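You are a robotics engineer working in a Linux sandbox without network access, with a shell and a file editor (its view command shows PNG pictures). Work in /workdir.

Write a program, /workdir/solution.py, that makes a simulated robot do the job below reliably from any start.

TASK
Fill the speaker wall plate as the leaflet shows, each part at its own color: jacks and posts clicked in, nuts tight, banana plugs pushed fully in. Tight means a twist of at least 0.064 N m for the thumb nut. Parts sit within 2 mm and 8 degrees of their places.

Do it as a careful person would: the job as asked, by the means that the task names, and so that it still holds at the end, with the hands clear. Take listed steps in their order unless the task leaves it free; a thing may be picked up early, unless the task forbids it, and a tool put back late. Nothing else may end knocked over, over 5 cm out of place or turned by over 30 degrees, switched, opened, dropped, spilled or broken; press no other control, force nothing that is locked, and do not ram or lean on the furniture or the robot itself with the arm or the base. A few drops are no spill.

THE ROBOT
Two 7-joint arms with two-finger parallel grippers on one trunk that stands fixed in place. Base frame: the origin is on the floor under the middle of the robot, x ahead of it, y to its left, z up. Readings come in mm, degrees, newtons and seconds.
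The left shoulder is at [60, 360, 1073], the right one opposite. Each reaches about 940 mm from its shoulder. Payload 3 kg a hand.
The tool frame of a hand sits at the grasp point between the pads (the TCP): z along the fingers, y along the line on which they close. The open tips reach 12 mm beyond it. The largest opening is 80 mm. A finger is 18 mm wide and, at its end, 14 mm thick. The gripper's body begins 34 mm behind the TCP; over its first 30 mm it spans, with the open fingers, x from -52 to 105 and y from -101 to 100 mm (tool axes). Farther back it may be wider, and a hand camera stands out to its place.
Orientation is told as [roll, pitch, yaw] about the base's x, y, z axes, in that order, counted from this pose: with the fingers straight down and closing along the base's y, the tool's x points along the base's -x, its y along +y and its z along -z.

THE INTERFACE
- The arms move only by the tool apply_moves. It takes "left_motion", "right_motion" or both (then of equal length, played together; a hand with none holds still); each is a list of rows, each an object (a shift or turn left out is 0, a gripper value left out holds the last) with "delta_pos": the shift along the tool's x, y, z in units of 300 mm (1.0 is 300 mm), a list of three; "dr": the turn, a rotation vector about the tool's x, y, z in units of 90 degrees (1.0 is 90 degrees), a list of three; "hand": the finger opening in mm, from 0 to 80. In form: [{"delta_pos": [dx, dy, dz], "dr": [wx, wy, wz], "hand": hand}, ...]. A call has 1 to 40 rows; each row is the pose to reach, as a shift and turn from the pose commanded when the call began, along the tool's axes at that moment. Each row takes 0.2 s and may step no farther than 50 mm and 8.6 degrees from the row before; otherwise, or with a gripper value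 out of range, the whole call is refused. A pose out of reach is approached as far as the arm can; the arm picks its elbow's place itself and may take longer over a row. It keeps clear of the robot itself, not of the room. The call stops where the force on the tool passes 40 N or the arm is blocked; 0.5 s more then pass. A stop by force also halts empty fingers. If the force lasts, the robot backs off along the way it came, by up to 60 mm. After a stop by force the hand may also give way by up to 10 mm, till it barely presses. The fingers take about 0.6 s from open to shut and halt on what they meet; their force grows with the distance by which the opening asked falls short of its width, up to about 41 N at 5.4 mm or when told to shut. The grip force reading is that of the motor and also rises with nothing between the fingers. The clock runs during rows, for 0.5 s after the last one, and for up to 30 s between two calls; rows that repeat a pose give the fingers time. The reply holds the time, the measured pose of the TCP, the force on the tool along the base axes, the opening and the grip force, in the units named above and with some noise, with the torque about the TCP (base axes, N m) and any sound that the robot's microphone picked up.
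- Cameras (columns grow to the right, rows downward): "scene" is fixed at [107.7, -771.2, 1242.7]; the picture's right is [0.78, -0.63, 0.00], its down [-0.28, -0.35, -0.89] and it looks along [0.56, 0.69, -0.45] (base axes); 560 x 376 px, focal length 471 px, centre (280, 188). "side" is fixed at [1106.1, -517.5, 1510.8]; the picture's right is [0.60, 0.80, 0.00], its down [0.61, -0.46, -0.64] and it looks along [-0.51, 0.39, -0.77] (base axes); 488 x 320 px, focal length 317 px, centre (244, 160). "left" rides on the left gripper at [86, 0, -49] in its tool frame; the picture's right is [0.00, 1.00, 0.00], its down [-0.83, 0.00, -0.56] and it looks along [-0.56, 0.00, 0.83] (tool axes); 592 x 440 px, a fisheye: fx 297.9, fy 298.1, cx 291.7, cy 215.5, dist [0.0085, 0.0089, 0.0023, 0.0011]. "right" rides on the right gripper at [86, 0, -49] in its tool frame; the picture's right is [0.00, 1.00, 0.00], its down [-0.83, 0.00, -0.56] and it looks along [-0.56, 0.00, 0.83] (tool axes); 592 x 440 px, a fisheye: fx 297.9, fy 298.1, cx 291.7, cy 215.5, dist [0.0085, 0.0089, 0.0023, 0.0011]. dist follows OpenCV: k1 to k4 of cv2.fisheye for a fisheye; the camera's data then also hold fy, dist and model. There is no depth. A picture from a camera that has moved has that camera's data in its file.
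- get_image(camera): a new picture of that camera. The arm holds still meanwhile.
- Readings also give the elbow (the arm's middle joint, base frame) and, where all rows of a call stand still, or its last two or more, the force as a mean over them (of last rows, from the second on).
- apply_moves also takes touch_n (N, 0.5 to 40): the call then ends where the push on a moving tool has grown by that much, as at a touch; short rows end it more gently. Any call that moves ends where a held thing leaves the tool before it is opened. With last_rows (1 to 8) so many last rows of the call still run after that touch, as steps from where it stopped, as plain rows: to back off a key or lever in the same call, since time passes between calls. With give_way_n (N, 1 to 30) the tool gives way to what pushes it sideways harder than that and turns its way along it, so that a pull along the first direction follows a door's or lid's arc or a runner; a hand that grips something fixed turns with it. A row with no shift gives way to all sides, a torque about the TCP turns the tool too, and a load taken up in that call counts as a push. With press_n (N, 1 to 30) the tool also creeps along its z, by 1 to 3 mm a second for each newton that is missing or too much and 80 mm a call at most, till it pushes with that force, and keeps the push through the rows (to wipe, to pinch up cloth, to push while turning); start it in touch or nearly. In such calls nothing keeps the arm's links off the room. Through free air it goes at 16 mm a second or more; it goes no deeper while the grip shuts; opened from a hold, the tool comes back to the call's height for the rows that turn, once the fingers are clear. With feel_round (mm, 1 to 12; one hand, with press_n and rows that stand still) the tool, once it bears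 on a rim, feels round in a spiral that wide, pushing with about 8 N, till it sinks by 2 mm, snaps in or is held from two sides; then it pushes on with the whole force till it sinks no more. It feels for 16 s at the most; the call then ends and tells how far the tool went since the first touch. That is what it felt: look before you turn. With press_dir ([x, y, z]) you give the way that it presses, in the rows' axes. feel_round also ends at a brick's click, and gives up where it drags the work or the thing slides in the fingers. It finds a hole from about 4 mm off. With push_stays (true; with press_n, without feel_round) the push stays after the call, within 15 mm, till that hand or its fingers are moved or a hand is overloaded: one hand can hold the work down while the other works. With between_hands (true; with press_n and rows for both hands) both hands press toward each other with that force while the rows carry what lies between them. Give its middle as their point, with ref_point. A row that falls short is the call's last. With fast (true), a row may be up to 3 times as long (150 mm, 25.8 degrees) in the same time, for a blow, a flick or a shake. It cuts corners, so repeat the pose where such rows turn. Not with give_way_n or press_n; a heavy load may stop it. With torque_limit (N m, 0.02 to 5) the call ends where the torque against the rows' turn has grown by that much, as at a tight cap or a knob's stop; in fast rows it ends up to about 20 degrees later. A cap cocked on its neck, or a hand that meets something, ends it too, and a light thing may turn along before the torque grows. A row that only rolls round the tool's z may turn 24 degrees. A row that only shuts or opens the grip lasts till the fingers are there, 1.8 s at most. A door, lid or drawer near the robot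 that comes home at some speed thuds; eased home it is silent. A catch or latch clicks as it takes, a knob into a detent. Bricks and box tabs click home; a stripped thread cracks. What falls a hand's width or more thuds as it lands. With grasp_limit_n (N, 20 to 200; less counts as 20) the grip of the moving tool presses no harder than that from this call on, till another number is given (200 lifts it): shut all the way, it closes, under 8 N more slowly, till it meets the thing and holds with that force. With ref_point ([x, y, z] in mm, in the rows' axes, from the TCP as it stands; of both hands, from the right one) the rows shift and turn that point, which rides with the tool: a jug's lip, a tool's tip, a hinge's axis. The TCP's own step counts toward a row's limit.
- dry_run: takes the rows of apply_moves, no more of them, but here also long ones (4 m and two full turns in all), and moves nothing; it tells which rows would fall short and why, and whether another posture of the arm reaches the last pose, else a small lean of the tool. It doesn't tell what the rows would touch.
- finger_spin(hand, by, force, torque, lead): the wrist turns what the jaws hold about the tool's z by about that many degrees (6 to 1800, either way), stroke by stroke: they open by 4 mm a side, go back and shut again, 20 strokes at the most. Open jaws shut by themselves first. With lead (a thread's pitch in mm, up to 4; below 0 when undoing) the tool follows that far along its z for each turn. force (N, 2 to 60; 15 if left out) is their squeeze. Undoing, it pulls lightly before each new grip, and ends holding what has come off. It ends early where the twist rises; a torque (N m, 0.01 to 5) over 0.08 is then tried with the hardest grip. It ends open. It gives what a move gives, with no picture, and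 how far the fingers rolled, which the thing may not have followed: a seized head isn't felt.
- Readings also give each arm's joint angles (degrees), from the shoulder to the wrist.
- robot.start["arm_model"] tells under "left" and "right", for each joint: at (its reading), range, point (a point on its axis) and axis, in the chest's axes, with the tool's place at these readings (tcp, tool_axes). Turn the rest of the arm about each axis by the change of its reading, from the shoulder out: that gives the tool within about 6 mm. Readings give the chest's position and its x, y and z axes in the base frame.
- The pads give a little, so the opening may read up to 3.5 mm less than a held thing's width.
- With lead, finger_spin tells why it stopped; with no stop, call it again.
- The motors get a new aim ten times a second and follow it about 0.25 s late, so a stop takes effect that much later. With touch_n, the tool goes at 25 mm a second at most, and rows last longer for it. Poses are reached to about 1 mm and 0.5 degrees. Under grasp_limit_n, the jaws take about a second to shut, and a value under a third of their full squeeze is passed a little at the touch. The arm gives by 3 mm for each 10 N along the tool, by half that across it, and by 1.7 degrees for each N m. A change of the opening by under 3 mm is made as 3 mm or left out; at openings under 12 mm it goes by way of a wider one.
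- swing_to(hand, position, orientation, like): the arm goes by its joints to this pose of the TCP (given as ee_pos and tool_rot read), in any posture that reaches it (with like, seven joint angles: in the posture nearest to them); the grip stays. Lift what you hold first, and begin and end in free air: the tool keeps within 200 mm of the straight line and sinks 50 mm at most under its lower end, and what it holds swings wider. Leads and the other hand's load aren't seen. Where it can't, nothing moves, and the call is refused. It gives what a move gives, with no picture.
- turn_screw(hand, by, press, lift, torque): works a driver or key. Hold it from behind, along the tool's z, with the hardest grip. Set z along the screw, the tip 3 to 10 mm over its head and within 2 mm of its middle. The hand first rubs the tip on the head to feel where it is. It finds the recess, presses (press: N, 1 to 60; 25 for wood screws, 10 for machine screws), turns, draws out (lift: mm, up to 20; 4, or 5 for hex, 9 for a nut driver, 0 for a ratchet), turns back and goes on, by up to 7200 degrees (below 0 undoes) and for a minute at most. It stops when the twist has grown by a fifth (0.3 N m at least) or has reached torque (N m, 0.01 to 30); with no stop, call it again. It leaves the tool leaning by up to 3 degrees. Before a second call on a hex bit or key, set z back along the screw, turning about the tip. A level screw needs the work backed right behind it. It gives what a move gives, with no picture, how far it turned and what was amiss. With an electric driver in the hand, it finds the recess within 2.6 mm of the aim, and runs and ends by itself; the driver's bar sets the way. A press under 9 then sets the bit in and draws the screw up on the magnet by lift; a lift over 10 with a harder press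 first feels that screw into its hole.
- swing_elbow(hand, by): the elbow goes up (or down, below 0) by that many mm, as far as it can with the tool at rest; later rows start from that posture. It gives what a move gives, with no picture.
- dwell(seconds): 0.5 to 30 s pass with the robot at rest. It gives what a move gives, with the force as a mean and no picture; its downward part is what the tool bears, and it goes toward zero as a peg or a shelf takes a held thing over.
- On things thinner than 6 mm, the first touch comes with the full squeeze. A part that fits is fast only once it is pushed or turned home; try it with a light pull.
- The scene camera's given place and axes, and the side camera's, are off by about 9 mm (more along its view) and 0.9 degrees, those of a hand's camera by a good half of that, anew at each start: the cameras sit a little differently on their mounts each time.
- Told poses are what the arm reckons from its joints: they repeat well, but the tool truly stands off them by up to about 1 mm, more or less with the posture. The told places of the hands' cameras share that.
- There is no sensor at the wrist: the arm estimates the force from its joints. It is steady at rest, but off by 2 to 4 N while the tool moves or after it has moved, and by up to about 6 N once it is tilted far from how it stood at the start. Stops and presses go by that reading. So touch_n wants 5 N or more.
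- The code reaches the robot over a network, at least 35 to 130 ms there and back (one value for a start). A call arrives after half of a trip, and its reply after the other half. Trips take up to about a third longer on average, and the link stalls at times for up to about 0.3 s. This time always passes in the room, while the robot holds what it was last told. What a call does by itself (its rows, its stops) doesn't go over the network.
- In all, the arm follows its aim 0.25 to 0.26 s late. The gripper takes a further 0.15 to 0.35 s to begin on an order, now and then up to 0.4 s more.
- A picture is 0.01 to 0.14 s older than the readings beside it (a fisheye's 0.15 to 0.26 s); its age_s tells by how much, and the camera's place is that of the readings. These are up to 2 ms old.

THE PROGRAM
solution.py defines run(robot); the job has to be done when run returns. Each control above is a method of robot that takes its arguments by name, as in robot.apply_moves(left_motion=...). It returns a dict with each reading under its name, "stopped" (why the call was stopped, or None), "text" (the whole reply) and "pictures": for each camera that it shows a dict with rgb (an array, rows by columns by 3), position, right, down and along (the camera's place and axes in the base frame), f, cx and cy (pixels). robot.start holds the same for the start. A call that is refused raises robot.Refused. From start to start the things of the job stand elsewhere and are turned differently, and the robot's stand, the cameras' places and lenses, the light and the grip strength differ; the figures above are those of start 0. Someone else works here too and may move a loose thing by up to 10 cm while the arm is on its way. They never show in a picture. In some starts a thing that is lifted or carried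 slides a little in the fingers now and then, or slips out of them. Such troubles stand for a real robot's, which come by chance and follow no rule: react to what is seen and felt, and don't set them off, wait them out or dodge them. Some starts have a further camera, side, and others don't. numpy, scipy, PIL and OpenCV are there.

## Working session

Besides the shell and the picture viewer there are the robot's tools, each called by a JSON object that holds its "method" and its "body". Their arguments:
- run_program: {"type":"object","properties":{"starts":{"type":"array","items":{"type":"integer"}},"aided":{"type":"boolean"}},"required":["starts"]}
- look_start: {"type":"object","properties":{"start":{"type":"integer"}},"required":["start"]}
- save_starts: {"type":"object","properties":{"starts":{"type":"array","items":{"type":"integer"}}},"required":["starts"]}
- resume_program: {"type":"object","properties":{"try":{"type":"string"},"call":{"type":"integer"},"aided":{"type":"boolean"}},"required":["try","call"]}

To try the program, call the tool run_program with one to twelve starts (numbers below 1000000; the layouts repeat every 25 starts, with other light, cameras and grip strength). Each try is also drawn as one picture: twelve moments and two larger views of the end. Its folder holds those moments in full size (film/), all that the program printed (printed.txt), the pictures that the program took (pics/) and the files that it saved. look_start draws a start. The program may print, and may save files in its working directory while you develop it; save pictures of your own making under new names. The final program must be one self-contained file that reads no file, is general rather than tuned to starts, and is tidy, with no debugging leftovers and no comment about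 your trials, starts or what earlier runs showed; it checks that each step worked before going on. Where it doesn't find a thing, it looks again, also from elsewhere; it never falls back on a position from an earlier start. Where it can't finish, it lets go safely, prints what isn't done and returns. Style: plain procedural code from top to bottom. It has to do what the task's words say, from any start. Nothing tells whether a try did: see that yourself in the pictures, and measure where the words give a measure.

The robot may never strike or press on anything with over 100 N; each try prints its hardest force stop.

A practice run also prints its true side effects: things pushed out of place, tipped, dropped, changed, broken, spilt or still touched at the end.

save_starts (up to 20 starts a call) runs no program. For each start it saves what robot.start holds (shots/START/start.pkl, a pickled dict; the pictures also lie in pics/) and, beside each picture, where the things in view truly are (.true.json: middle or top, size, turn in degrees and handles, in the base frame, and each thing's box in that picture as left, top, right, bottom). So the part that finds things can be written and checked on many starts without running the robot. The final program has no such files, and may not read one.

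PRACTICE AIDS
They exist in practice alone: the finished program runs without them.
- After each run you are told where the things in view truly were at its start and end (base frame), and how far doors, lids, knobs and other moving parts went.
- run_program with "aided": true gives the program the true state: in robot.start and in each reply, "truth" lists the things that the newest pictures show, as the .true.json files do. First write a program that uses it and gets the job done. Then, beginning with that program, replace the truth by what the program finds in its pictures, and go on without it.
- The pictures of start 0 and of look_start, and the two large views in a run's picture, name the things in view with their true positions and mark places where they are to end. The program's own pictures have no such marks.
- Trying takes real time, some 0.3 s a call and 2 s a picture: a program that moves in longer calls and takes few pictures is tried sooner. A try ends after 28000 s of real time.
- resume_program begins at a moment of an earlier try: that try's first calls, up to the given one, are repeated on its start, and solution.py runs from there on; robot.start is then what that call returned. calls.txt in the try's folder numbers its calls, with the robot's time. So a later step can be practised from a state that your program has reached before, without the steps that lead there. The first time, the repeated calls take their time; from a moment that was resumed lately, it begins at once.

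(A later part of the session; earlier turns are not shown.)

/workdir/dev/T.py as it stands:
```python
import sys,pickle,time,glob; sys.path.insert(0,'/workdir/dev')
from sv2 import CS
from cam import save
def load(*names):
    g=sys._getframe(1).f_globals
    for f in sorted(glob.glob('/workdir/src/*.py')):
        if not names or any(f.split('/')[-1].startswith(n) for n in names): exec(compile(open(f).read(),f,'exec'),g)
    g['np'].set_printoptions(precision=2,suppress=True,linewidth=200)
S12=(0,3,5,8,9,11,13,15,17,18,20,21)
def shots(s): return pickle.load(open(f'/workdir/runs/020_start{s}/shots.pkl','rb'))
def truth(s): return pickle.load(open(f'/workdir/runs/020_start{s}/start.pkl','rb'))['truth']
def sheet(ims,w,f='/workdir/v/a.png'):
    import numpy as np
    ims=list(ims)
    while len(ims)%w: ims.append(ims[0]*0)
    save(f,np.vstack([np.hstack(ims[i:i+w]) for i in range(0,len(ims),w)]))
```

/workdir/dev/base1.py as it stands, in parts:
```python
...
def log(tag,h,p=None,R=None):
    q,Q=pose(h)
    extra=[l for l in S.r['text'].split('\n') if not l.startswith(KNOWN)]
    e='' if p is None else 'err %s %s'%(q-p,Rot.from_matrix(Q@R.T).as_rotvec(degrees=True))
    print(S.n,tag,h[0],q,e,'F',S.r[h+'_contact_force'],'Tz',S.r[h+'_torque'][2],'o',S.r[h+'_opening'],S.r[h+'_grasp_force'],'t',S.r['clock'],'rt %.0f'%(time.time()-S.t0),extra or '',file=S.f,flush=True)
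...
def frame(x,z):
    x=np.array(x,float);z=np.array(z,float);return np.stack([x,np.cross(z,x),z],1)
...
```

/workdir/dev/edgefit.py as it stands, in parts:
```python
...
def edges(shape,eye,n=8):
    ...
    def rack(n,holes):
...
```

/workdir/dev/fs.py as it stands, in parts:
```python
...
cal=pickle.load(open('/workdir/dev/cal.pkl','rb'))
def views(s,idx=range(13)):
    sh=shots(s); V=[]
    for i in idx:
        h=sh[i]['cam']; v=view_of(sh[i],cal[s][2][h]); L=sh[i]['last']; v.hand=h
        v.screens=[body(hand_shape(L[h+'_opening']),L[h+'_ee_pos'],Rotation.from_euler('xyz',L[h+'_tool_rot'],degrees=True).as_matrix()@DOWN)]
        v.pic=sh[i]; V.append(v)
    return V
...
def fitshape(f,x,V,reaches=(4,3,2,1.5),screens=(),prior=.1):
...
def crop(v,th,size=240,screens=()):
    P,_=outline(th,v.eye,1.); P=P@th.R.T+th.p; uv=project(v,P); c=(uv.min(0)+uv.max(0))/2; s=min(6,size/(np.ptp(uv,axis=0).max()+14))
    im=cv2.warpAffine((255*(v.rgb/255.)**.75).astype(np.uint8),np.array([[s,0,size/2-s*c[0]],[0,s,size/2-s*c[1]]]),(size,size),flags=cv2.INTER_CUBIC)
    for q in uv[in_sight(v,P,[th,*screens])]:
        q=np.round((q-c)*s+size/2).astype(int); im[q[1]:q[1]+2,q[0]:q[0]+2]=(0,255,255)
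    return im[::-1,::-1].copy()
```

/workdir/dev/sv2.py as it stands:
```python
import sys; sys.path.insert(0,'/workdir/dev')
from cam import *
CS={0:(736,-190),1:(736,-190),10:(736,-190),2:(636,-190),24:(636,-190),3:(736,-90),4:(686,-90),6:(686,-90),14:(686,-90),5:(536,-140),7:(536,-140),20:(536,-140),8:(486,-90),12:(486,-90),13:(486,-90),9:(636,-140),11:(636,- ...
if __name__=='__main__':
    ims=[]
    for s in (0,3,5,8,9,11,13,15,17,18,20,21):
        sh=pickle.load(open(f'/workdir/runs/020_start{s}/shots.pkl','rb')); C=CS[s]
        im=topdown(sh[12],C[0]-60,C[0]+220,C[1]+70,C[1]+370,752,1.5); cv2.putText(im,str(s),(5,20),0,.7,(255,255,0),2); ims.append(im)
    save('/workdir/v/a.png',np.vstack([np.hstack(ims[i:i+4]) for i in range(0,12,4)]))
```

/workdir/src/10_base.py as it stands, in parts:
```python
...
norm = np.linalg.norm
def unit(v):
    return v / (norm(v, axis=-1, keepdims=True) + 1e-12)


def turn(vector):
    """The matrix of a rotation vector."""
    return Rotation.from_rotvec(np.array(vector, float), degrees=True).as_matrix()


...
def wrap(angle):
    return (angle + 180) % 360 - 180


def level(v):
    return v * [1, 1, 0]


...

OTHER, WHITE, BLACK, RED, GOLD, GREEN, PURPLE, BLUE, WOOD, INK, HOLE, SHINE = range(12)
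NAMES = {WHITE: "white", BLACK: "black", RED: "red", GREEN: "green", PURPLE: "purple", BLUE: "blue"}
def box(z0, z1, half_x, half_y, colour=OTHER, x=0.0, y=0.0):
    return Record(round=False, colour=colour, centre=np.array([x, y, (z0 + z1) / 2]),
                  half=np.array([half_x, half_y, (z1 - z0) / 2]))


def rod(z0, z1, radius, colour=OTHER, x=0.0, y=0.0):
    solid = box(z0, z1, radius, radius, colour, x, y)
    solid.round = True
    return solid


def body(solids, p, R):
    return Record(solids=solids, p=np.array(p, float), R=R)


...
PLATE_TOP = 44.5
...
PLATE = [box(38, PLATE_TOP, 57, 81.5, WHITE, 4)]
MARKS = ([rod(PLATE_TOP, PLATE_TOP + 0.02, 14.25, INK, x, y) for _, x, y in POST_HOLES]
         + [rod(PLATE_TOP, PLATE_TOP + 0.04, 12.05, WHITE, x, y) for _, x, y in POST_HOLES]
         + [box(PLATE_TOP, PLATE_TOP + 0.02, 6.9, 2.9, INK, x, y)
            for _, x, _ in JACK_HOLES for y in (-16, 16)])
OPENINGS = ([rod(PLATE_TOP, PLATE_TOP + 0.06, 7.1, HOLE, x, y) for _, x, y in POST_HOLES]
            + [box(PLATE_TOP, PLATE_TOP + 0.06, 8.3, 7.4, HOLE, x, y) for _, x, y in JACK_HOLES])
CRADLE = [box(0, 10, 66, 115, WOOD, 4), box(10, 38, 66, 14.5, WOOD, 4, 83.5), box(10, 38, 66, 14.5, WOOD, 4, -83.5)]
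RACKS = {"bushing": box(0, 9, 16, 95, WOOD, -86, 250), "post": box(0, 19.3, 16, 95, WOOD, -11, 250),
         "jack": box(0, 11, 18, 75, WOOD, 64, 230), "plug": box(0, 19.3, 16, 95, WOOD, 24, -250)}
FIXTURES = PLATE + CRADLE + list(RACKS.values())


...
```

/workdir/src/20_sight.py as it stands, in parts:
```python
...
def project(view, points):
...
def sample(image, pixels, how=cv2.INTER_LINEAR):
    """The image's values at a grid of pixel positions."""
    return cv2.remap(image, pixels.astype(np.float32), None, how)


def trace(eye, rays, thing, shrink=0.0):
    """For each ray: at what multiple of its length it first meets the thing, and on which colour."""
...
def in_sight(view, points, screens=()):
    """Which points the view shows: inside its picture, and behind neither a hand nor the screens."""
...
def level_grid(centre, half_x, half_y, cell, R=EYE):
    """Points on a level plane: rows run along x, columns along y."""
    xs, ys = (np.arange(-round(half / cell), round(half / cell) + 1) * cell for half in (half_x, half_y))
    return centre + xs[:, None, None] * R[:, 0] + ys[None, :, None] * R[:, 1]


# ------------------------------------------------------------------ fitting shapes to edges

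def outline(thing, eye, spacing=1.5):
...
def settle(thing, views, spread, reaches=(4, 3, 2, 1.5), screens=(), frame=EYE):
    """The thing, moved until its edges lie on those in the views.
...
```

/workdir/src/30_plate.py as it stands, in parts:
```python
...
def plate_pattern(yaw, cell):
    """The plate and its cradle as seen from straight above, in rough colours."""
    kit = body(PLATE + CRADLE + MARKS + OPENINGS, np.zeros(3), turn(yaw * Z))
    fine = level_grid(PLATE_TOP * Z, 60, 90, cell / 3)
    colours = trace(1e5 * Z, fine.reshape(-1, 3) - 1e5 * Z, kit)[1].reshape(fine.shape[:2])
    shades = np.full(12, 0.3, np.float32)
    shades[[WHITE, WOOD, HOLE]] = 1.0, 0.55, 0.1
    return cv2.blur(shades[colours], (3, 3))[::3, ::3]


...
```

View /workdir/v/a.png

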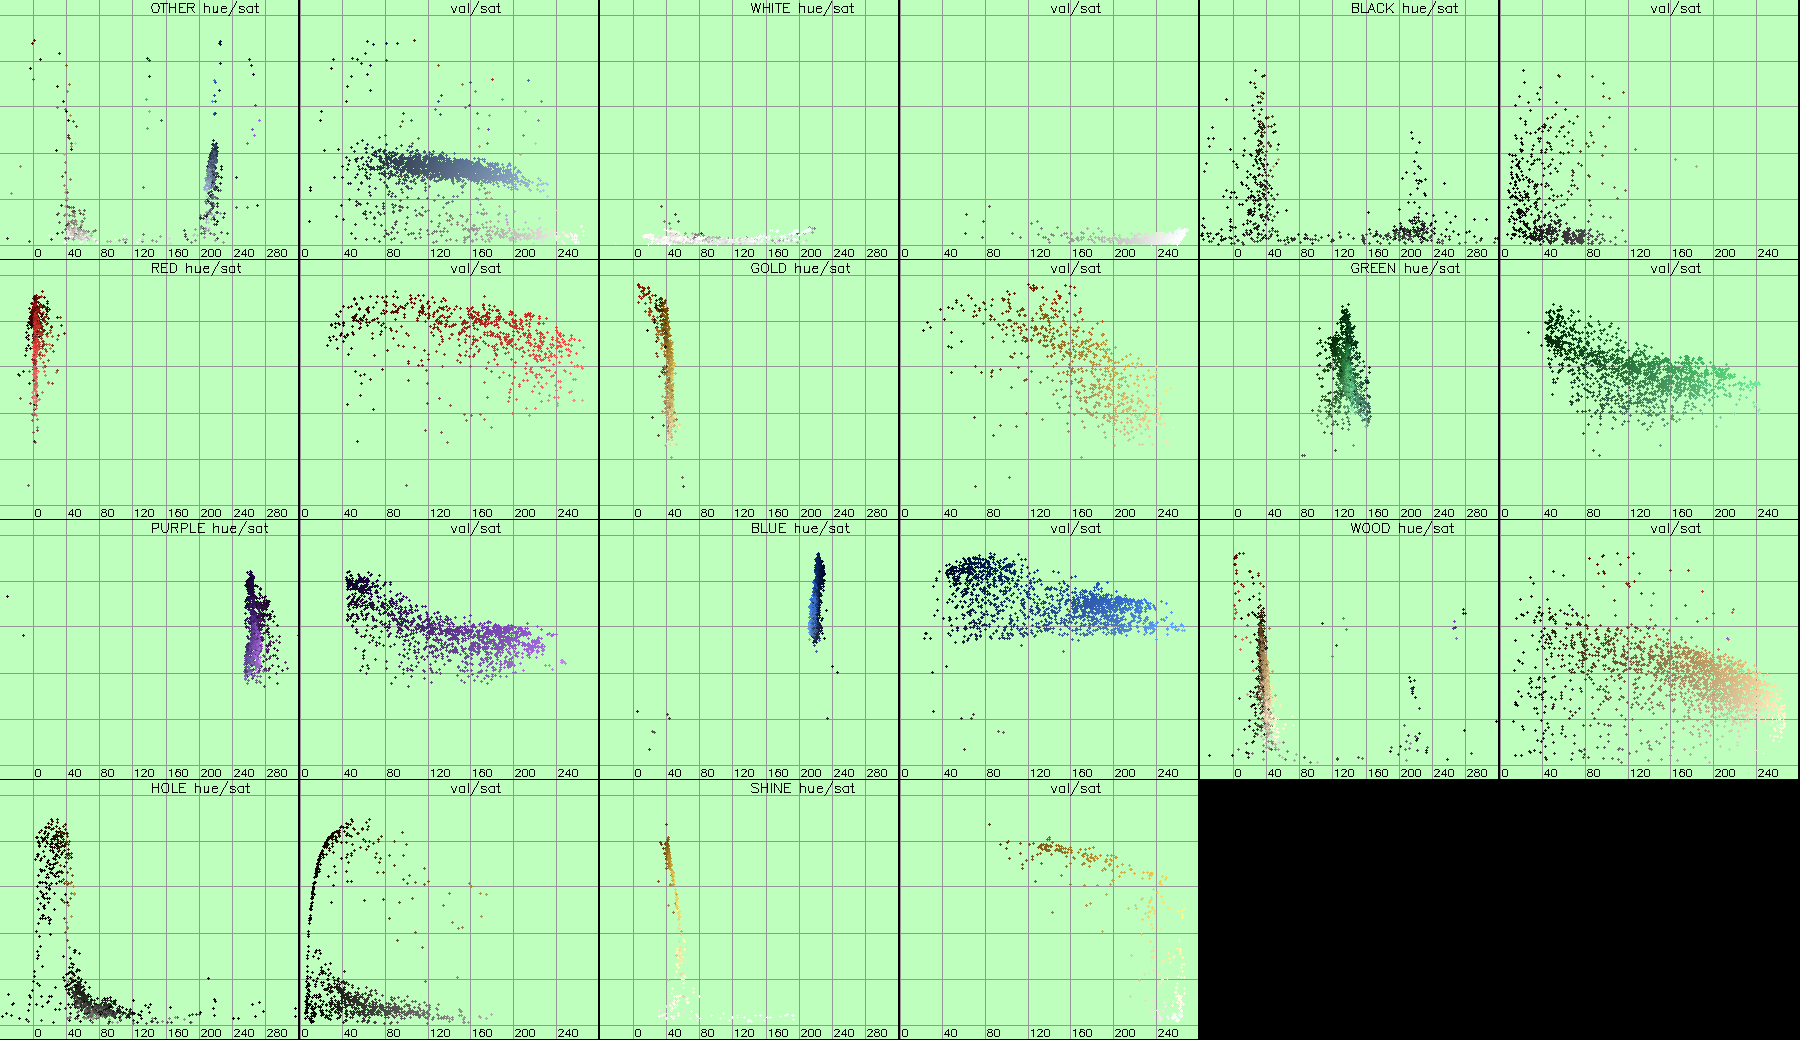

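```bash
cd /workdir/dev; cat > t10.py <<'E'
from fs import *
ims=[]; out=[]
for s in S12:
    V=views(s)
    for h,idx in(('right',(0,1,2,3,4,5)),('left',(6,7,8,9,10,11))):
        VV=[]
        for i in idx:
            v=V[i]; hb=v.screens[0]; v=Record(**vars(v)); v.eye=(v.eye-hb.p)@hb.R; v.axes=hb.R.T@v.axes; v.screens=[]; VV.append(v)
        f=lambda x: body([box(-6.5,12.3,9,6,y=sg*46) for sg in(1,-1)],x[:3],EYE)
        x=fitshape(f,[0,0,0],VV,reaches=(5,4,3,2,2)); out.append(x); print(s,h,x,end=' | ')
        if s in(8,17):
            for sg in(1,-1):
                v=VV[0]; v.rgb=(255*(v.rgb/255.)**.7).astype(np.uint8) if sg==1 else v.rgb
                ims.append(crop(v,body([box(-6.5,12.3,9,6,y=sg*46)],x,EYE),440))
    print()
print(np.std(out,0)); sheet(ims,4)
E
python3 t10.py
```

```text
0 right [ 0.79 -0.18  0.42] | 0 left [0.93 0.29 0.73] | 
3 right [-0.22  0.44  0.17] | 3 left [0.42 0.3  0.86] | 
5 right [0.34 0.2  0.66] | 5 left [1.54 0.02 0.85] | 
8 right [ 1.49 -0.18  0.94] | 8 left [ 1.38 -0.39  0.61] | 
9 right [0.46 0.14 1.38] | 9 left [ 1.36 -0.19  0.86] | 
11 right [ 0.33 -0.03  1.29] | 11 left [ 1.    0.23 -1.53] | 
13 right [ 0.51 -0.11  0.92] | 13 left [ 3.27 -0.55  0.36] | 
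15 right [0.55 0.59 1.52] | 15 left [ 0.04  0.17 -0.27] | 
17 right [1.94 0.27 0.96] | 17 left [0.22 0.38 0.29] | 
18 right [0.57 0.33 1.5 ] | 18 left [ 1.51 -0.52  1.16] | 
20 right [0.45 0.53 1.28] | 20 left [ 2.23 -0.16 -0.24] | 
21 right [0.65 0.27 1.21] | 21 left [ 0.39  0.4  -0.13] | 
[0.78 0.31 0.69]
```

View /workdir/v/a.png

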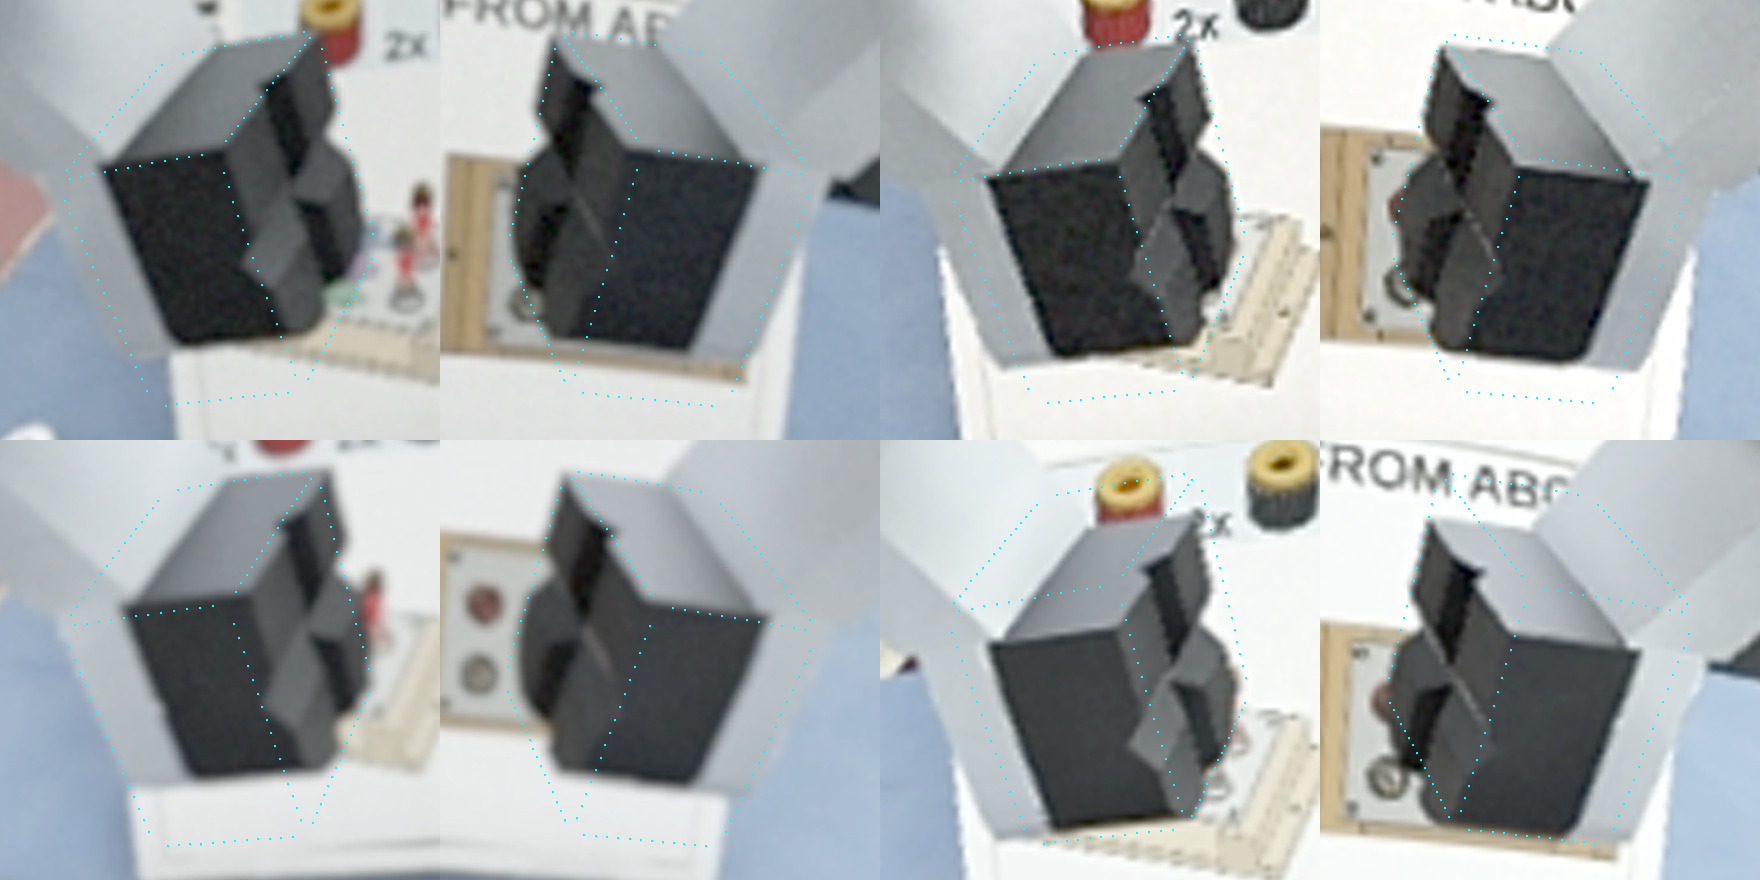

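```bash
cd /workdir; for r in 007 009 010 021 022; do echo == $r; grep -h grip runs/${r}_start*/log.txt | sed 's/err.*Tz/Tz/' | cut -c1-110 | head -8; done; grep -h -i "fall short\|dry" runs/*/log.txt runs/*/printed.txt | cut -c1-420 | sort | uniq | shuf -n 8 --random-source=/etc/passwd; grep -h -o "\['[a-z].*" runs/*/log.txt | sed 's/[0-9.-]\+/N/g' | cut -c1-260 | sort | uniq -c | sort -rn | head -40
```

```text
== 007
7 grip r [326.2 -95.8 759.4] Tz 0.09 o 20.9 20.4 t 9.8 rt 13 
12 grip r [ 510.2 -142.2  804. ] Tz 0.13 o 29.9 0.1 t 16.5 rt 28 
20 grip l [398.7  45.5 762. ] Tz 0.13 o 0.0 25.1 t 26.7 rt 41 
32 grip r [379.9 -47.4 920.2] Tz 0.05 o 0.0 25.5 t 41.4 rt 64 
33 grip l [380.2 -20.  900.4] Tz -0.17 o 15.9 0.1 t 42.6 rt 66 
45 grip r [ 510.1 -141.2  805.3] Tz 0.15 o 26.0 0.2 t 61.0 rt 98 
55 grip r [ 450.8 -370.7  757.8] Tz 0.09 o 17.5 18.9 t 71.5 rt 113 
== 009
12 grip r [ 712.6 -241.2  813.1] Tz -0.05 o 26.2 0.0 t 65.0 rt 39 
17 grip r [ 511.3 -319.6  755.2] Tz 0.01 o 17.2 19.1 t 71.0 rt 48 
42 grip r [ 710.2 -370.8  789.9] Tz -0.03 o 11.8 39.2 t 270.1 rt 484 
53 grip r [ 709.8 -242.1  850.5] Tz -0.01 o 25.6 0.1 t 282.6 rt 521 
== 010
3 grip r [675.   82.9 784.3] Tz 0.03 o 8.2 39.0 t 35.8 rt 6 
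20 grip r [ 709.9 -242.3  813.7] Tz -0.05 o 26.2 0.1 t 53.4 rt 55 
25 grip r [ 514.7 -240.4  754.9] Tz -0.06 o 17.0 18.6 t 59.3 rt 64 
47 grip r [ 710.3 -417.3  791.4] Tz -0.03 o 11.5 39.2 t 162.2 rt 316 
57 grip r [ 709.9 -242.7  850.6] Tz 0.06 o 25.6 0.0 t 175.6 rt 355 
== 021
1 grip r [ 708.5 -242.3  820.3] Tz -0.01 o 25.2 0.0 t 70.6 rt 2 
3 grip r [ 710.  -242.2  842.1] Tz -0.03 o 0.0 20.3 t 73.1 rt 6 
== 022
19 grip r [ 709.6 -242.7  824.6] Tz 0.05 o 17.0 18.7 t 156.3 rt 54 ['heard: pop']
21 grip r [ 709.9 -242.5  824.6] Tz -0.03 o 25.2 0.1 t 164.3 rt 71 
24 grip r [ 710.2 -242.6  824. ] Tz -0.04 o 17.0 19.7 t 168.4 rt 79 
26 grip r [ 709.9 -242.7  824.1] Tz 0.01 o 25.2 0.0 t 176.3 rt 96 
29 grip r [ 709.9 -242.4  824.2] Tz 0.0 o 17.0 19.2 t 180.4 rt 102 
31 grip r [ 709.7 -242.6  824.4] Tz 0.04 o 25.2 0.1 t 188.4 rt 120 
34 grip r [ 710.1 -242.8  824.7] Tz -0.01 o 17.0 19.3 t 192.3 rt 126 
36 grip r [ 709.9 -242.6  824.8] Tz -0.03 o 25.2 0.1 t 200.3 rt 150 
{'stopped': None, 'text': 'left hand would fall short: row 1 (row 1: the arm is stretched; short by 221.0 mm and 0.0 degrees; no clear posture reaches the last pose from here)', 'left hand would fall short': 'row 1 (row 1: the arm is stretched; short by 221.0 mm and 0.0 degrees; no clear posture reaches the last pose from here)', 'pictures': {}}
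     23 ['left hand out of reach, approached as far as the arm can: row N (row N: the arm is stretched; short by N mm and N degrees)']
     19 ['heard: pop']
     17 ['heard: snap']
     12 ['fingers rolled: N', 'strokes: N']
      9 ['stopped in row N (right hand): the torque grew by the amount asked; the commanded pose is now the measured one']
      6 ['the right tool went since the first touch: [N, N, N]', 'stopped in row N (right hand): it sank and bears again, or is held from two sides; the commanded pose is now the measured one']
      3 ['right hand out of reach, approached as far as the arm can: row N (row N: the arm is stretched; short by N mm and N degrees)']
      3 ['left hand out of reach, approached as far as the arm can: row N (row N: the arm would meet the other arm; short by N mm and N degrees)']
      3 ['fingers rolled: N', 'strokes: N', 'stopped: it has come off its thread and is still held']
      2 ['stopped in row N (right hand): the held thing left the tool; the commanded pose is now the measured one']
      2 ['heard: snap', "stopped in row N (right hand): the force on the tool changed by as much as was asked; the commanded pose now lies on the row's line, as far along as the tool got"]
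      2 ['heard: pop', 'fingers rolled: N', 'strokes: N', 'stopped: it has come off its thread and is still held']
      1 ['the right tool went since the first touch: [N, N, N]']
      1 ['the left tool went since the first touch: [N, N, N]', 'stopped in row N (left hand): it sank and bears again, or is held from two sides; the commanded pose is now the measured one']
      1 ['left hand out of reach, approached as far as the arm can: row N (row N: joint N at its end (N is at the shoulder); short by N mm and N degrees)']
      1 ['heard: pop', 'stopped in row N (right hand): the torque grew by the amount asked; the commanded pose is now the measured one']
      1 ['heard: pop', "stopped in row N (right hand): the force on the tool changed by as much as was asked; the commanded pose now lies on the row's line, as far along as the tool got"]
```

```bash
cd /workdir/dev; cat > lay2.py <<'E'
from T import *
import json,numpy as np
def layout(s):
    T=[]
    for f in glob.glob(f'/workdir/shots/{s}/pics/*.true.json'):
        t=json.load(open(f)); t=t.get('things',t) if isinstance(t,dict) else t
        for k in t:
            if not any(k['name']==q['name'] and np.hypot(*(np.array(k['centre'][:2])-q['centre'][:2]))<3 for q in T): T.append(k)
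    return T
if __name__=='__main__':
  for s in range(25):
    T=layout(s); C=np.array([*CS[s],740])
    odd=[(t['name'][-4:],t['tilt'],(np.array(t['centre'])-C).astype(int).tolist(),t['yaw']) for t in T if (t['tilt'] not in(0,90) or (t['tilt']==90)!=(t['name']=='binding post') or (t['name'][-4:]=='hing' and t['centre'][2]!=747) or (t['name'][-4:]==' nut' and t['centre'][2]!=748))]
    print(s,len(T),CS[s],odd)
E
python3 lay2.py
```

```text
0 16 (736, -190) []
1 16 (736, -190) [('post', 0, [-11, 227, 22], -90.0), ('post', 0, [-11, 273, 22], -90.0)]
2 16 (636, -190) [('post', 0, [-11, 227, 22], -90.0), ('post', 0, [-11, 273, 22], -90.0)]
3 16 (736, -90) [('post', 0, [-11, 227, 22], -90.0)]
4 16 (686, -90) []
5 16 (536, -140) [('post', 0, [-11, 181, 22], -90.0), ('post', 0, [-11, 273, 22], -90.0)]
6 16 (686, -90) [('post', 0, [-11, 227, 22], -90.0)]
7 16 (536, -140) [('post', 0, [-11, 227, 22], -90.0), ('post', 0, [-11, 319, 22], -90.0)]
8 16 (486, -90) []
9 16 (636, -140) [('hing', 15, [-61, 162, 9], 99.0)]
10 16 (736, -190) [('post', 0, [-11, 181, 22], -90.0), ('post', 0, [-11, 273, 22], -90.0)]
11 16 (636, -240) [('post', 0, [-11, 227, 22], -90.0)]
12 16 (486, -90) [('post', 0, [-11, 227, 22], -90.0)]
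13 16 (486, -90) []
14 16 (686, -90) [('post', 0, [-11, 273, 22], -90.0)]
15 16 (736, -40) [('post', 0, [-11, 319, 22], -90.0), ('post', 0, [-11, 273, 22], -90.0)]
16 16 (686, -190) []
17 16 (586, -90) [('post', 0, [-11, 227, 22], -90.0), ('post', 0, [-11, 319, 22], -90.0)]
18 16 (486, -190) [('post', 0, [-11, 227, 22], -90.0), ('post', 0, [-11, 273, 22], -90.0)]
19 16 (686, -190) [('hing', 14, [-111, 193, 9], 84.0), ('post', 0, [-11, 227, 22], -90.0)]
20 16 (536, -140) [('post', 0, [-11, 273, 22], -90.0)]
21 16 (636, -90) [('post', 0, [-11, 273, 22], -90.0)]
22 16 (686, -190) [('post', 0, [-11, 227, 22], -90.0), ('post', 0, [-11, 319, 22], -90.0), ('post', 0, [-11, 273, 22], -90.0)]
23 16 (686, -190) [('post', 0, [-11, 227, 22], -90.0)]
24 16 (636, -190) [('post', 0, [-11, 227, 22], -90.0), ('post', 0, [-11, 319, 22], -90.0)]
```

```bash
cd /workdir; python3 - <<'E'
s=open('src/10_base.py').read()
s=s.replace('''OTHER, WHITE, BLACK, RED, GOLD, GREEN, PURPLE, BLUE, WOOD, INK, HOLE, SHINE = range(12)''','''OTHER, WHITE, BLACK, RED, GOLD, GREEN, PURPLE, BLUE, WOOD, INK, HOLE, SHINE, TABLE = range(13)''')
s=s.replace('''FIXTURES = PLATE + CRADLE + list(RACKS.values())
''','''SLOTS = {"bushing": [(-86, 181 + 46 * i) for i in range(4)], "post": [(-11, 181 + 46 * i) for i in range(4)],
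         "jack": [(64, 182.5 + 47.5 * i) for i in range(3)], "plug": [(24, -181 - 46 * i) for i in range(4)]}
RACK_HOLES = ([rod(9, 9.06, 7.5, HOLE, *slot) for slot in SLOTS["bushing"]]
              + [rod(19.3, 19.36, 4.3, HOLE, *slot) for slot in SLOTS["post"]]
              + [box(11, 11.06, 9.3, 8.4, HOLE, *slot) for slot in SLOTS["jack"]])
FIXTURES = PLATE + CRADLE + list(RACKS.values())
''')
s+='''

# Each part's origin lies on its axis, at the shoulder on which it rests when it is home. z points up.
# foot: its lower end. in_rack: the origin's height in its rack. tilts: how it can rest on the table.
KINDS = {
    "jack": Record(shape=jack_shape, colours=[GREEN, PURPLE, BLUE], foot=-17.5, in_rack=17.5, tilts=(0, 84, 180)),
    "bushing": Record(shape=bushing_shape, colours=[WHITE] * 4, foot=-6.2, in_rack=9, tilts=(0, 56, 90, 180)),
    "post": Record(shape=post_shape, colours=[RED, BLACK] * 2, foot=-22, in_rack=22, tilts=(90,)),
    "nut": Record(shape=nut_shape, colours=[RED, BLACK] * 2, foot=0, in_rack=None, tilts=(0, 90, 180)),
    "plug": Record(shape=plug_shape, colours=[RED, BLACK] * 2, foot=-19, in_rack=20, tilts=(90,)),
}


def part_at(kind, colour, p, R):
    return Record(kind=kind, colour=colour, solids=KINDS[kind].shape(colour), p=np.array(p, float), R=R)


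def placed(thing, p, R):
    return Record(**{**vars(thing), "p": np.array(p, float), "R": R})


def overhang(solids, up):
    """How far the solids reach below their origin, given the way up in their frame."""
    return max(solid.half[2] * abs(up[2]) - solid.centre @ up
               + (solid.half[0] * norm(up[:2]) if solid.round else solid.half[:2] @ np.abs(up[:2]))
               for solid in solids)


def middle_of(part):
    """The middle of the part's widest solid."""
    return part.p + part.R @ max(part.solids, key=lambda solid: solid.half.prod()).centre


def distance_to(thing, points):
    """How far each point is from the thing; below 0 inside it."""
    local = (points - thing.p) @ thing.R
    nearest = np.full(len(points), np.inf)
    for solid in thing.solids:
        offset = np.abs(local - solid.centre)
        if solid.round:
            offset[:, :2] = np.hypot(offset[:, 0], offset[:, 1])[:, None] * [1, 0] - [0, 1e3]
        beyond = offset - solid.half
        nearest = np.minimum(nearest, norm(np.maximum(beyond, 0), axis=1) + np.minimum(beyond.max(1), 0))
    return nearest
'''
open('src/10_base.py','w').write(s)
s=open('src/30_plate.py').read()
s=s.replace("np.full(12, 0.3","np.full(TABLE + 1, 0.3")
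open('src/30_plate.py','w').write(s)
s=open('src/20_sight.py').read()
s=s.replace('''# ------------------------------------------------------------------ fitting shapes to edges
''','''# ------------------------------------------------------------------ colours

def ramp(values, none, full):
    return np.clip((values - none) / (full - none), 0, 1)


def chroma(rgb):
    logs = np.log(rgb + 12)
    return logs - logs.mean(-1, keepdims=True)


def balance(view, kit):
    """What white and the table look like to this camera, from a view of the plate."""
    def median(points, screens):
        return np.median(sample(view.rgb, project(view, points))[in_sight(view, points, screens)], 0)

    white = median(level_grid(kit.p + PLATE_TOP * Z, 50, 78, 4, kit.R), [])
    table = median(level_grid(kit.p, 130, 180, 6, kit.R), [body(FIXTURES, kit.p, kit.R)])
    return np.r_[white / white.mean(), chroma(table * white.mean() / white)]


def tint(view, light):
    """Gives the view a map for each colour: how well each pixel shows it, from 0 to 1."""
    rgb = (cv2.GaussianBlur(view.rgb.astype(np.float32), (0, 0), 0.7) / light[:3]).astype(np.float32)
    hue, rich, bright = cv2.split(cv2.cvtColor(rgb + 5, cv2.COLOR_RGB2HSV))

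    def shade(middle, width, least):
        return ramp(np.abs(wrap(hue - middle)), width + 9, width) * ramp(rich, least - 0.12, least) * ramp(bright, 16, 32)

    maps = np.zeros((TABLE + 1, *hue.shape), np.float32)
    table_hue = cv2.cvtColor(np.exp(light[None, None, 3:]).astype(np.float32), cv2.COLOR_RGB2HSV)[0, 0]
    maps[BLUE] = shade(219, 14, 0.57 if abs(table_hue[0] - 219) > 30 else max(0.5, table_hue[1] + 0.24))
    maps[TABLE] = ramp(norm(chroma(rgb) - light[3:], axis=2), 0.22, 0.12) * ramp(bright, 22, 42) * (1 - maps[BLUE])
    maps[RED] = shade(2, 12, 0.5)
    maps[GREEN] = shade(135, 28, 0.38)
    maps[PURPLE] = shade(268, 20, 0.4)
    maps[GOLD] = shade(43, 15, 0.33) * ramp(bright, 25, 55)
    maps[WOOD] = shade(40, 12, 0.18) * ramp(rich + bright / 1100, 0.8, 0.68)
    maps[WHITE] = ramp(rich, 0.24, 0.14) * ramp(bright, 70, 130)
    maps[SHINE] = np.maximum(maps[GOLD], ramp(rich, 0.5, 0.3) * ramp(rgb[..., 0], 200, 235))
    coloured = maps[[TABLE, RED, GREEN, PURPLE, BLUE]].max(0)
    maps[BLACK] = ramp(bright, 120, 80) * (1 - np.maximum(coloured, maps[GOLD] * ramp(bright, 45, 80)))
    maps[HOLE] = ramp(bright, 150, 80) * (1 - maps[[GREEN, PURPLE, BLUE]].max(0))
    maps[INK] = ramp(rgb.min(2), 250, 60)
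    view.tints = maps
    return view


# ------------------------------------------------------------------ fitting shapes to edges
''')
open('src/20_sight.py','w').write(s)
E
cat > src/40_parts.py <<'E'


# ------------------------------------------------------------------ finding the parts

def ground(kit, points):
    """The height of the kit's top surface over the table, at each point."""
    local = (points - kit.p) @ kit.R
    height = np.zeros(points.shape[:-1])
    for solid in FIXTURES:
        over = (np.abs(local - solid.centre) < solid.half)[..., :2].all(-1)
        height = np.maximum(height, over * (solid.centre[2] + solid.half[2]))
    return height


def evidence(view, grid, scenery):
    """For each colour, how much the view speaks for it and against the scenery at the grid's points.

    Also gives where the grid is seen at all, and how deep the scenery lies along the rays to it.
    """
    rays = grid.reshape(-1, 3) - view.eye
    depth, behind = np.full(len(rays), np.inf), np.full(len(rays), TABLE)
    for thing in scenery:
        reached, colour = trace(view.eye, rays, thing)
        behind, depth = np.where(reached < depth, colour, behind), np.minimum(depth, reached)
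    depth, behind = depth.reshape(grid.shape[:2]), behind.reshape(1, *grid.shape[:2])
    pixels = project(view, grid)
    tints = np.stack([sample(tint, pixels) for tint in view.tints])
    seen = in_sight(view, grid) & (depth > 1)
    return (tints - np.maximum(np.take_along_axis(tints, behind, 0), 0.3 * (1 - tints))) * seen, seen, depth


def likely_places(views, kit, scenery, region, colours):
    """Places in the region (a level grid) where the views agree on a spot of one of the colours."""
    grid = region + (ground(kit, region)[..., None] + 9) * Z
    total, count = 0, 0.3
    for view in views:
        maps, seen, _ = evidence(view, grid, scenery)
        weight = np.minimum((250 / norm(grid - view.eye, axis=2)) ** 4, 2)
        total, count = total + maps * weight, count + seen * weight
    cell = norm(region[0, 0] - region[0, 1])
    for colour in colours:
        mean = np.maximum(total[colour] / count, 0)
        spots = ndimage.gaussian_filter(mean, 3.5 / cell) - ndimage.gaussian_filter(mean, 14 / cell)
        peaks = (spots == ndimage.maximum_filter(spots, int(18 / cell))) & (spots > 0.12)
        for row, column in sorted(np.argwhere(peaks), key=lambda at: -spots[tuple(at)])[:24]:
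            yield colour, grid[row, column]


def resting_poses(kind, colour, place, kit):
    """The ways in which a part can rest with its middle at this place."""
    spec = KINDS[kind]
    poses = []
    for slot in SLOTS.get(kind, []):
        p = kit.p + kit.R @ [*slot, spec.in_rack]
        if norm(level(p - place)) < 11:
            return [part_at(kind, colour, p, kit.R)]
    for tilt in spec.tilts:
        yaws = range(0, 360, 15) if tilt % 180 else range(0, 180, 15) if kind == "jack" else [0]
        for yaw in yaws:
            part = part_at(kind, colour, place, turn(yaw * Z) @ turn(tilt * Y))
            height = kit.p[2] + ground(kit, place) + overhang(part.solids, part.R[2])
            poses.append(placed(part, level(2 * place - middle_of(part)) + height * Z, part.R))
    return poses


def best_guess(guesses, views, scenery, reach=9.0):
    """The guess, shifted sideways by up to reach, that the views support best.

    Its support is the area that speaks for it, its share how much of each main colour is there.
    """
    cell = 1.5
    margin = round(reach / cell)
    grid = level_grid(np.mean([middle_of(guess) for guess in guesses], 0), 33 + margin * cell, 33 + margin * cell, cell)
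    inner = np.s_[margin:len(grid) - margin, margin:len(grid) - margin]
    sights = [evidence(view, grid, scenery) for view in views]
    best = None
    for guess in guesses:
        found, area, spill = {}, {}, 0
        for view, (maps, seen, behind) in zip(views, sights):
            depth, colours = (a.reshape(grid[inner].shape[:2]) for a in
                              trace(view.eye, grid[inner].reshape(-1, 3) - view.eye, guess))
            slant = unit(view.eye - guess.p)[2] * cell ** 2
            for colour in {solid.colour for solid in guess.solids}:
                mask = slant * ((colours == colour) & (depth < behind[inner]))
                found[colour] = found.get(colour, 0) + correlate(maps[colour], mask)
                area[colour] = area.get(colour, 0) + (mask * seen[inner]).sum()
            halo = slant * (cv2.dilate(np.uint8(colours > 0), np.ones((7, 7))) > (colours > 0))
            spill = spill + correlate(np.maximum(maps[guess.colour], 0), halo)
        support = (sum(found.values()) - 0.5 * spill) / len(views)
        at = np.unravel_index(support.argmax(), support.shape)
        if best is None or support[at] > best.support:
            whole = sum(area.values()) + 1e-6
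            best = placed(guess, guess.p + cell * np.array([at[0] - margin, at[1] - margin, 0]), guess.R)
            best.support = support[at]
            best.share = min([support[at] * len(views) / whole]
                             + [0.25 + found[c][at] / area[c] for c in area if area[c] > 0.2 * whole])
    return best


def correlate(image, mask):
    return cv2.matchTemplate(image.astype(np.float32), mask.astype(np.float32), cv2.TM_CCORR)


def closest_views(views, place, scenery, count=3):
    seeing = [view for view in views if in_sight(view, place + 6 * np.array([X, -X, Y, -Y]), scenery).all()]
    return sorted(seeing, key=lambda view: norm(view.eye - place) / unit(view.eye - place)[2])[:count]


def refine(part, views, scenery):
    """The part with its pose fitted to its edges."""
    part = settle(part, views, (3, 3, 1.5, 7, 7, 8), screens=scenery)
    return part


def detect(views, kit, scenery, region, wanted):
    """The loose parts that the views show in the region. wanted lists the kind and colour of each."""
    colours = {colour for _, colour in wanted} | ({SHINE} if any(kind == "nut" for kind, _ in wanted) else set())
    guesses = []
    for colour, place in likely_places(views, kit, scenery, region, colours):
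        near = closest_views(views, place, scenery)
        for kind, shade in set(wanted) if near else []:
            if shade == colour or (kind, colour) == ("nut", SHINE):
                guesses.append(best_guess(resting_poses(kind, shade, place, kit), near, scenery))
    parts, wanted = [], list(wanted)
    for guess in sorted(guesses, key=lambda guess: -guess.support * max(guess.share, 0)):
        middle = middle_of(guess)
        if guess.share > 0.3 and (guess.kind, guess.colour) in wanted and all(
                distance_to(part, middle[None])[0] > 4 for part in parts):
            wanted.remove((guess.kind, guess.colour))
            parts.append(refine(guess, closest_views(views, middle, scenery), scenery))
    detect.guesses = guesses  #D
    return parts
E
cd dev; cat >> fs.py <<'E'
def tinted(s):
    V=views(s); kit=body(FIXTURES+MARKS+OPENINGS+RACK_HOLES,*cal[s][:2])
    for h,idx in(('right',(0,1,2,3)),('left',(6,7,8,9))):
        light=np.median([balance(V[i],kit) for i in idx],0)
        for v in V:
            if v.hand==h: tint(v,light)
    return V,kit
E
cat > t11.py <<'E'
from fs import *
pal=np.array([[0,0,0],[255,255,255],[60,60,60],[255,0,0],[255,200,0],[0,255,0],[200,0,255],[0,60,255],[150,110,70],[0,0,0],[0,0,0],[0,0,0],[120,200,220]])
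ims=[]
for s,i in((0,0),(0,12),(13,12),(18,12),(11,5),(20,11)):
    V,kit=tinted(s); v=V[i]; t=v.tints.copy(); t[[INK,HOLE,SHINE]]=0; t[WOOD]*=1.05
    im=(pal[t.argmax(0)]*np.minimum(t.max(0),1)[...,None]+(1-np.minimum(t.max(0),1))[...,None]*[255,0,255]*.0).astype(np.uint8)
    ims+=[v.rgb[::-1,::-1],im[::-1,::-1]]
sheet([cv2.resize(i,None,fx=.8,fy=.8,interpolation=cv2.INTER_AREA) for i in ims],4)
E
python3 t11.py
```

```text
(no output)
```

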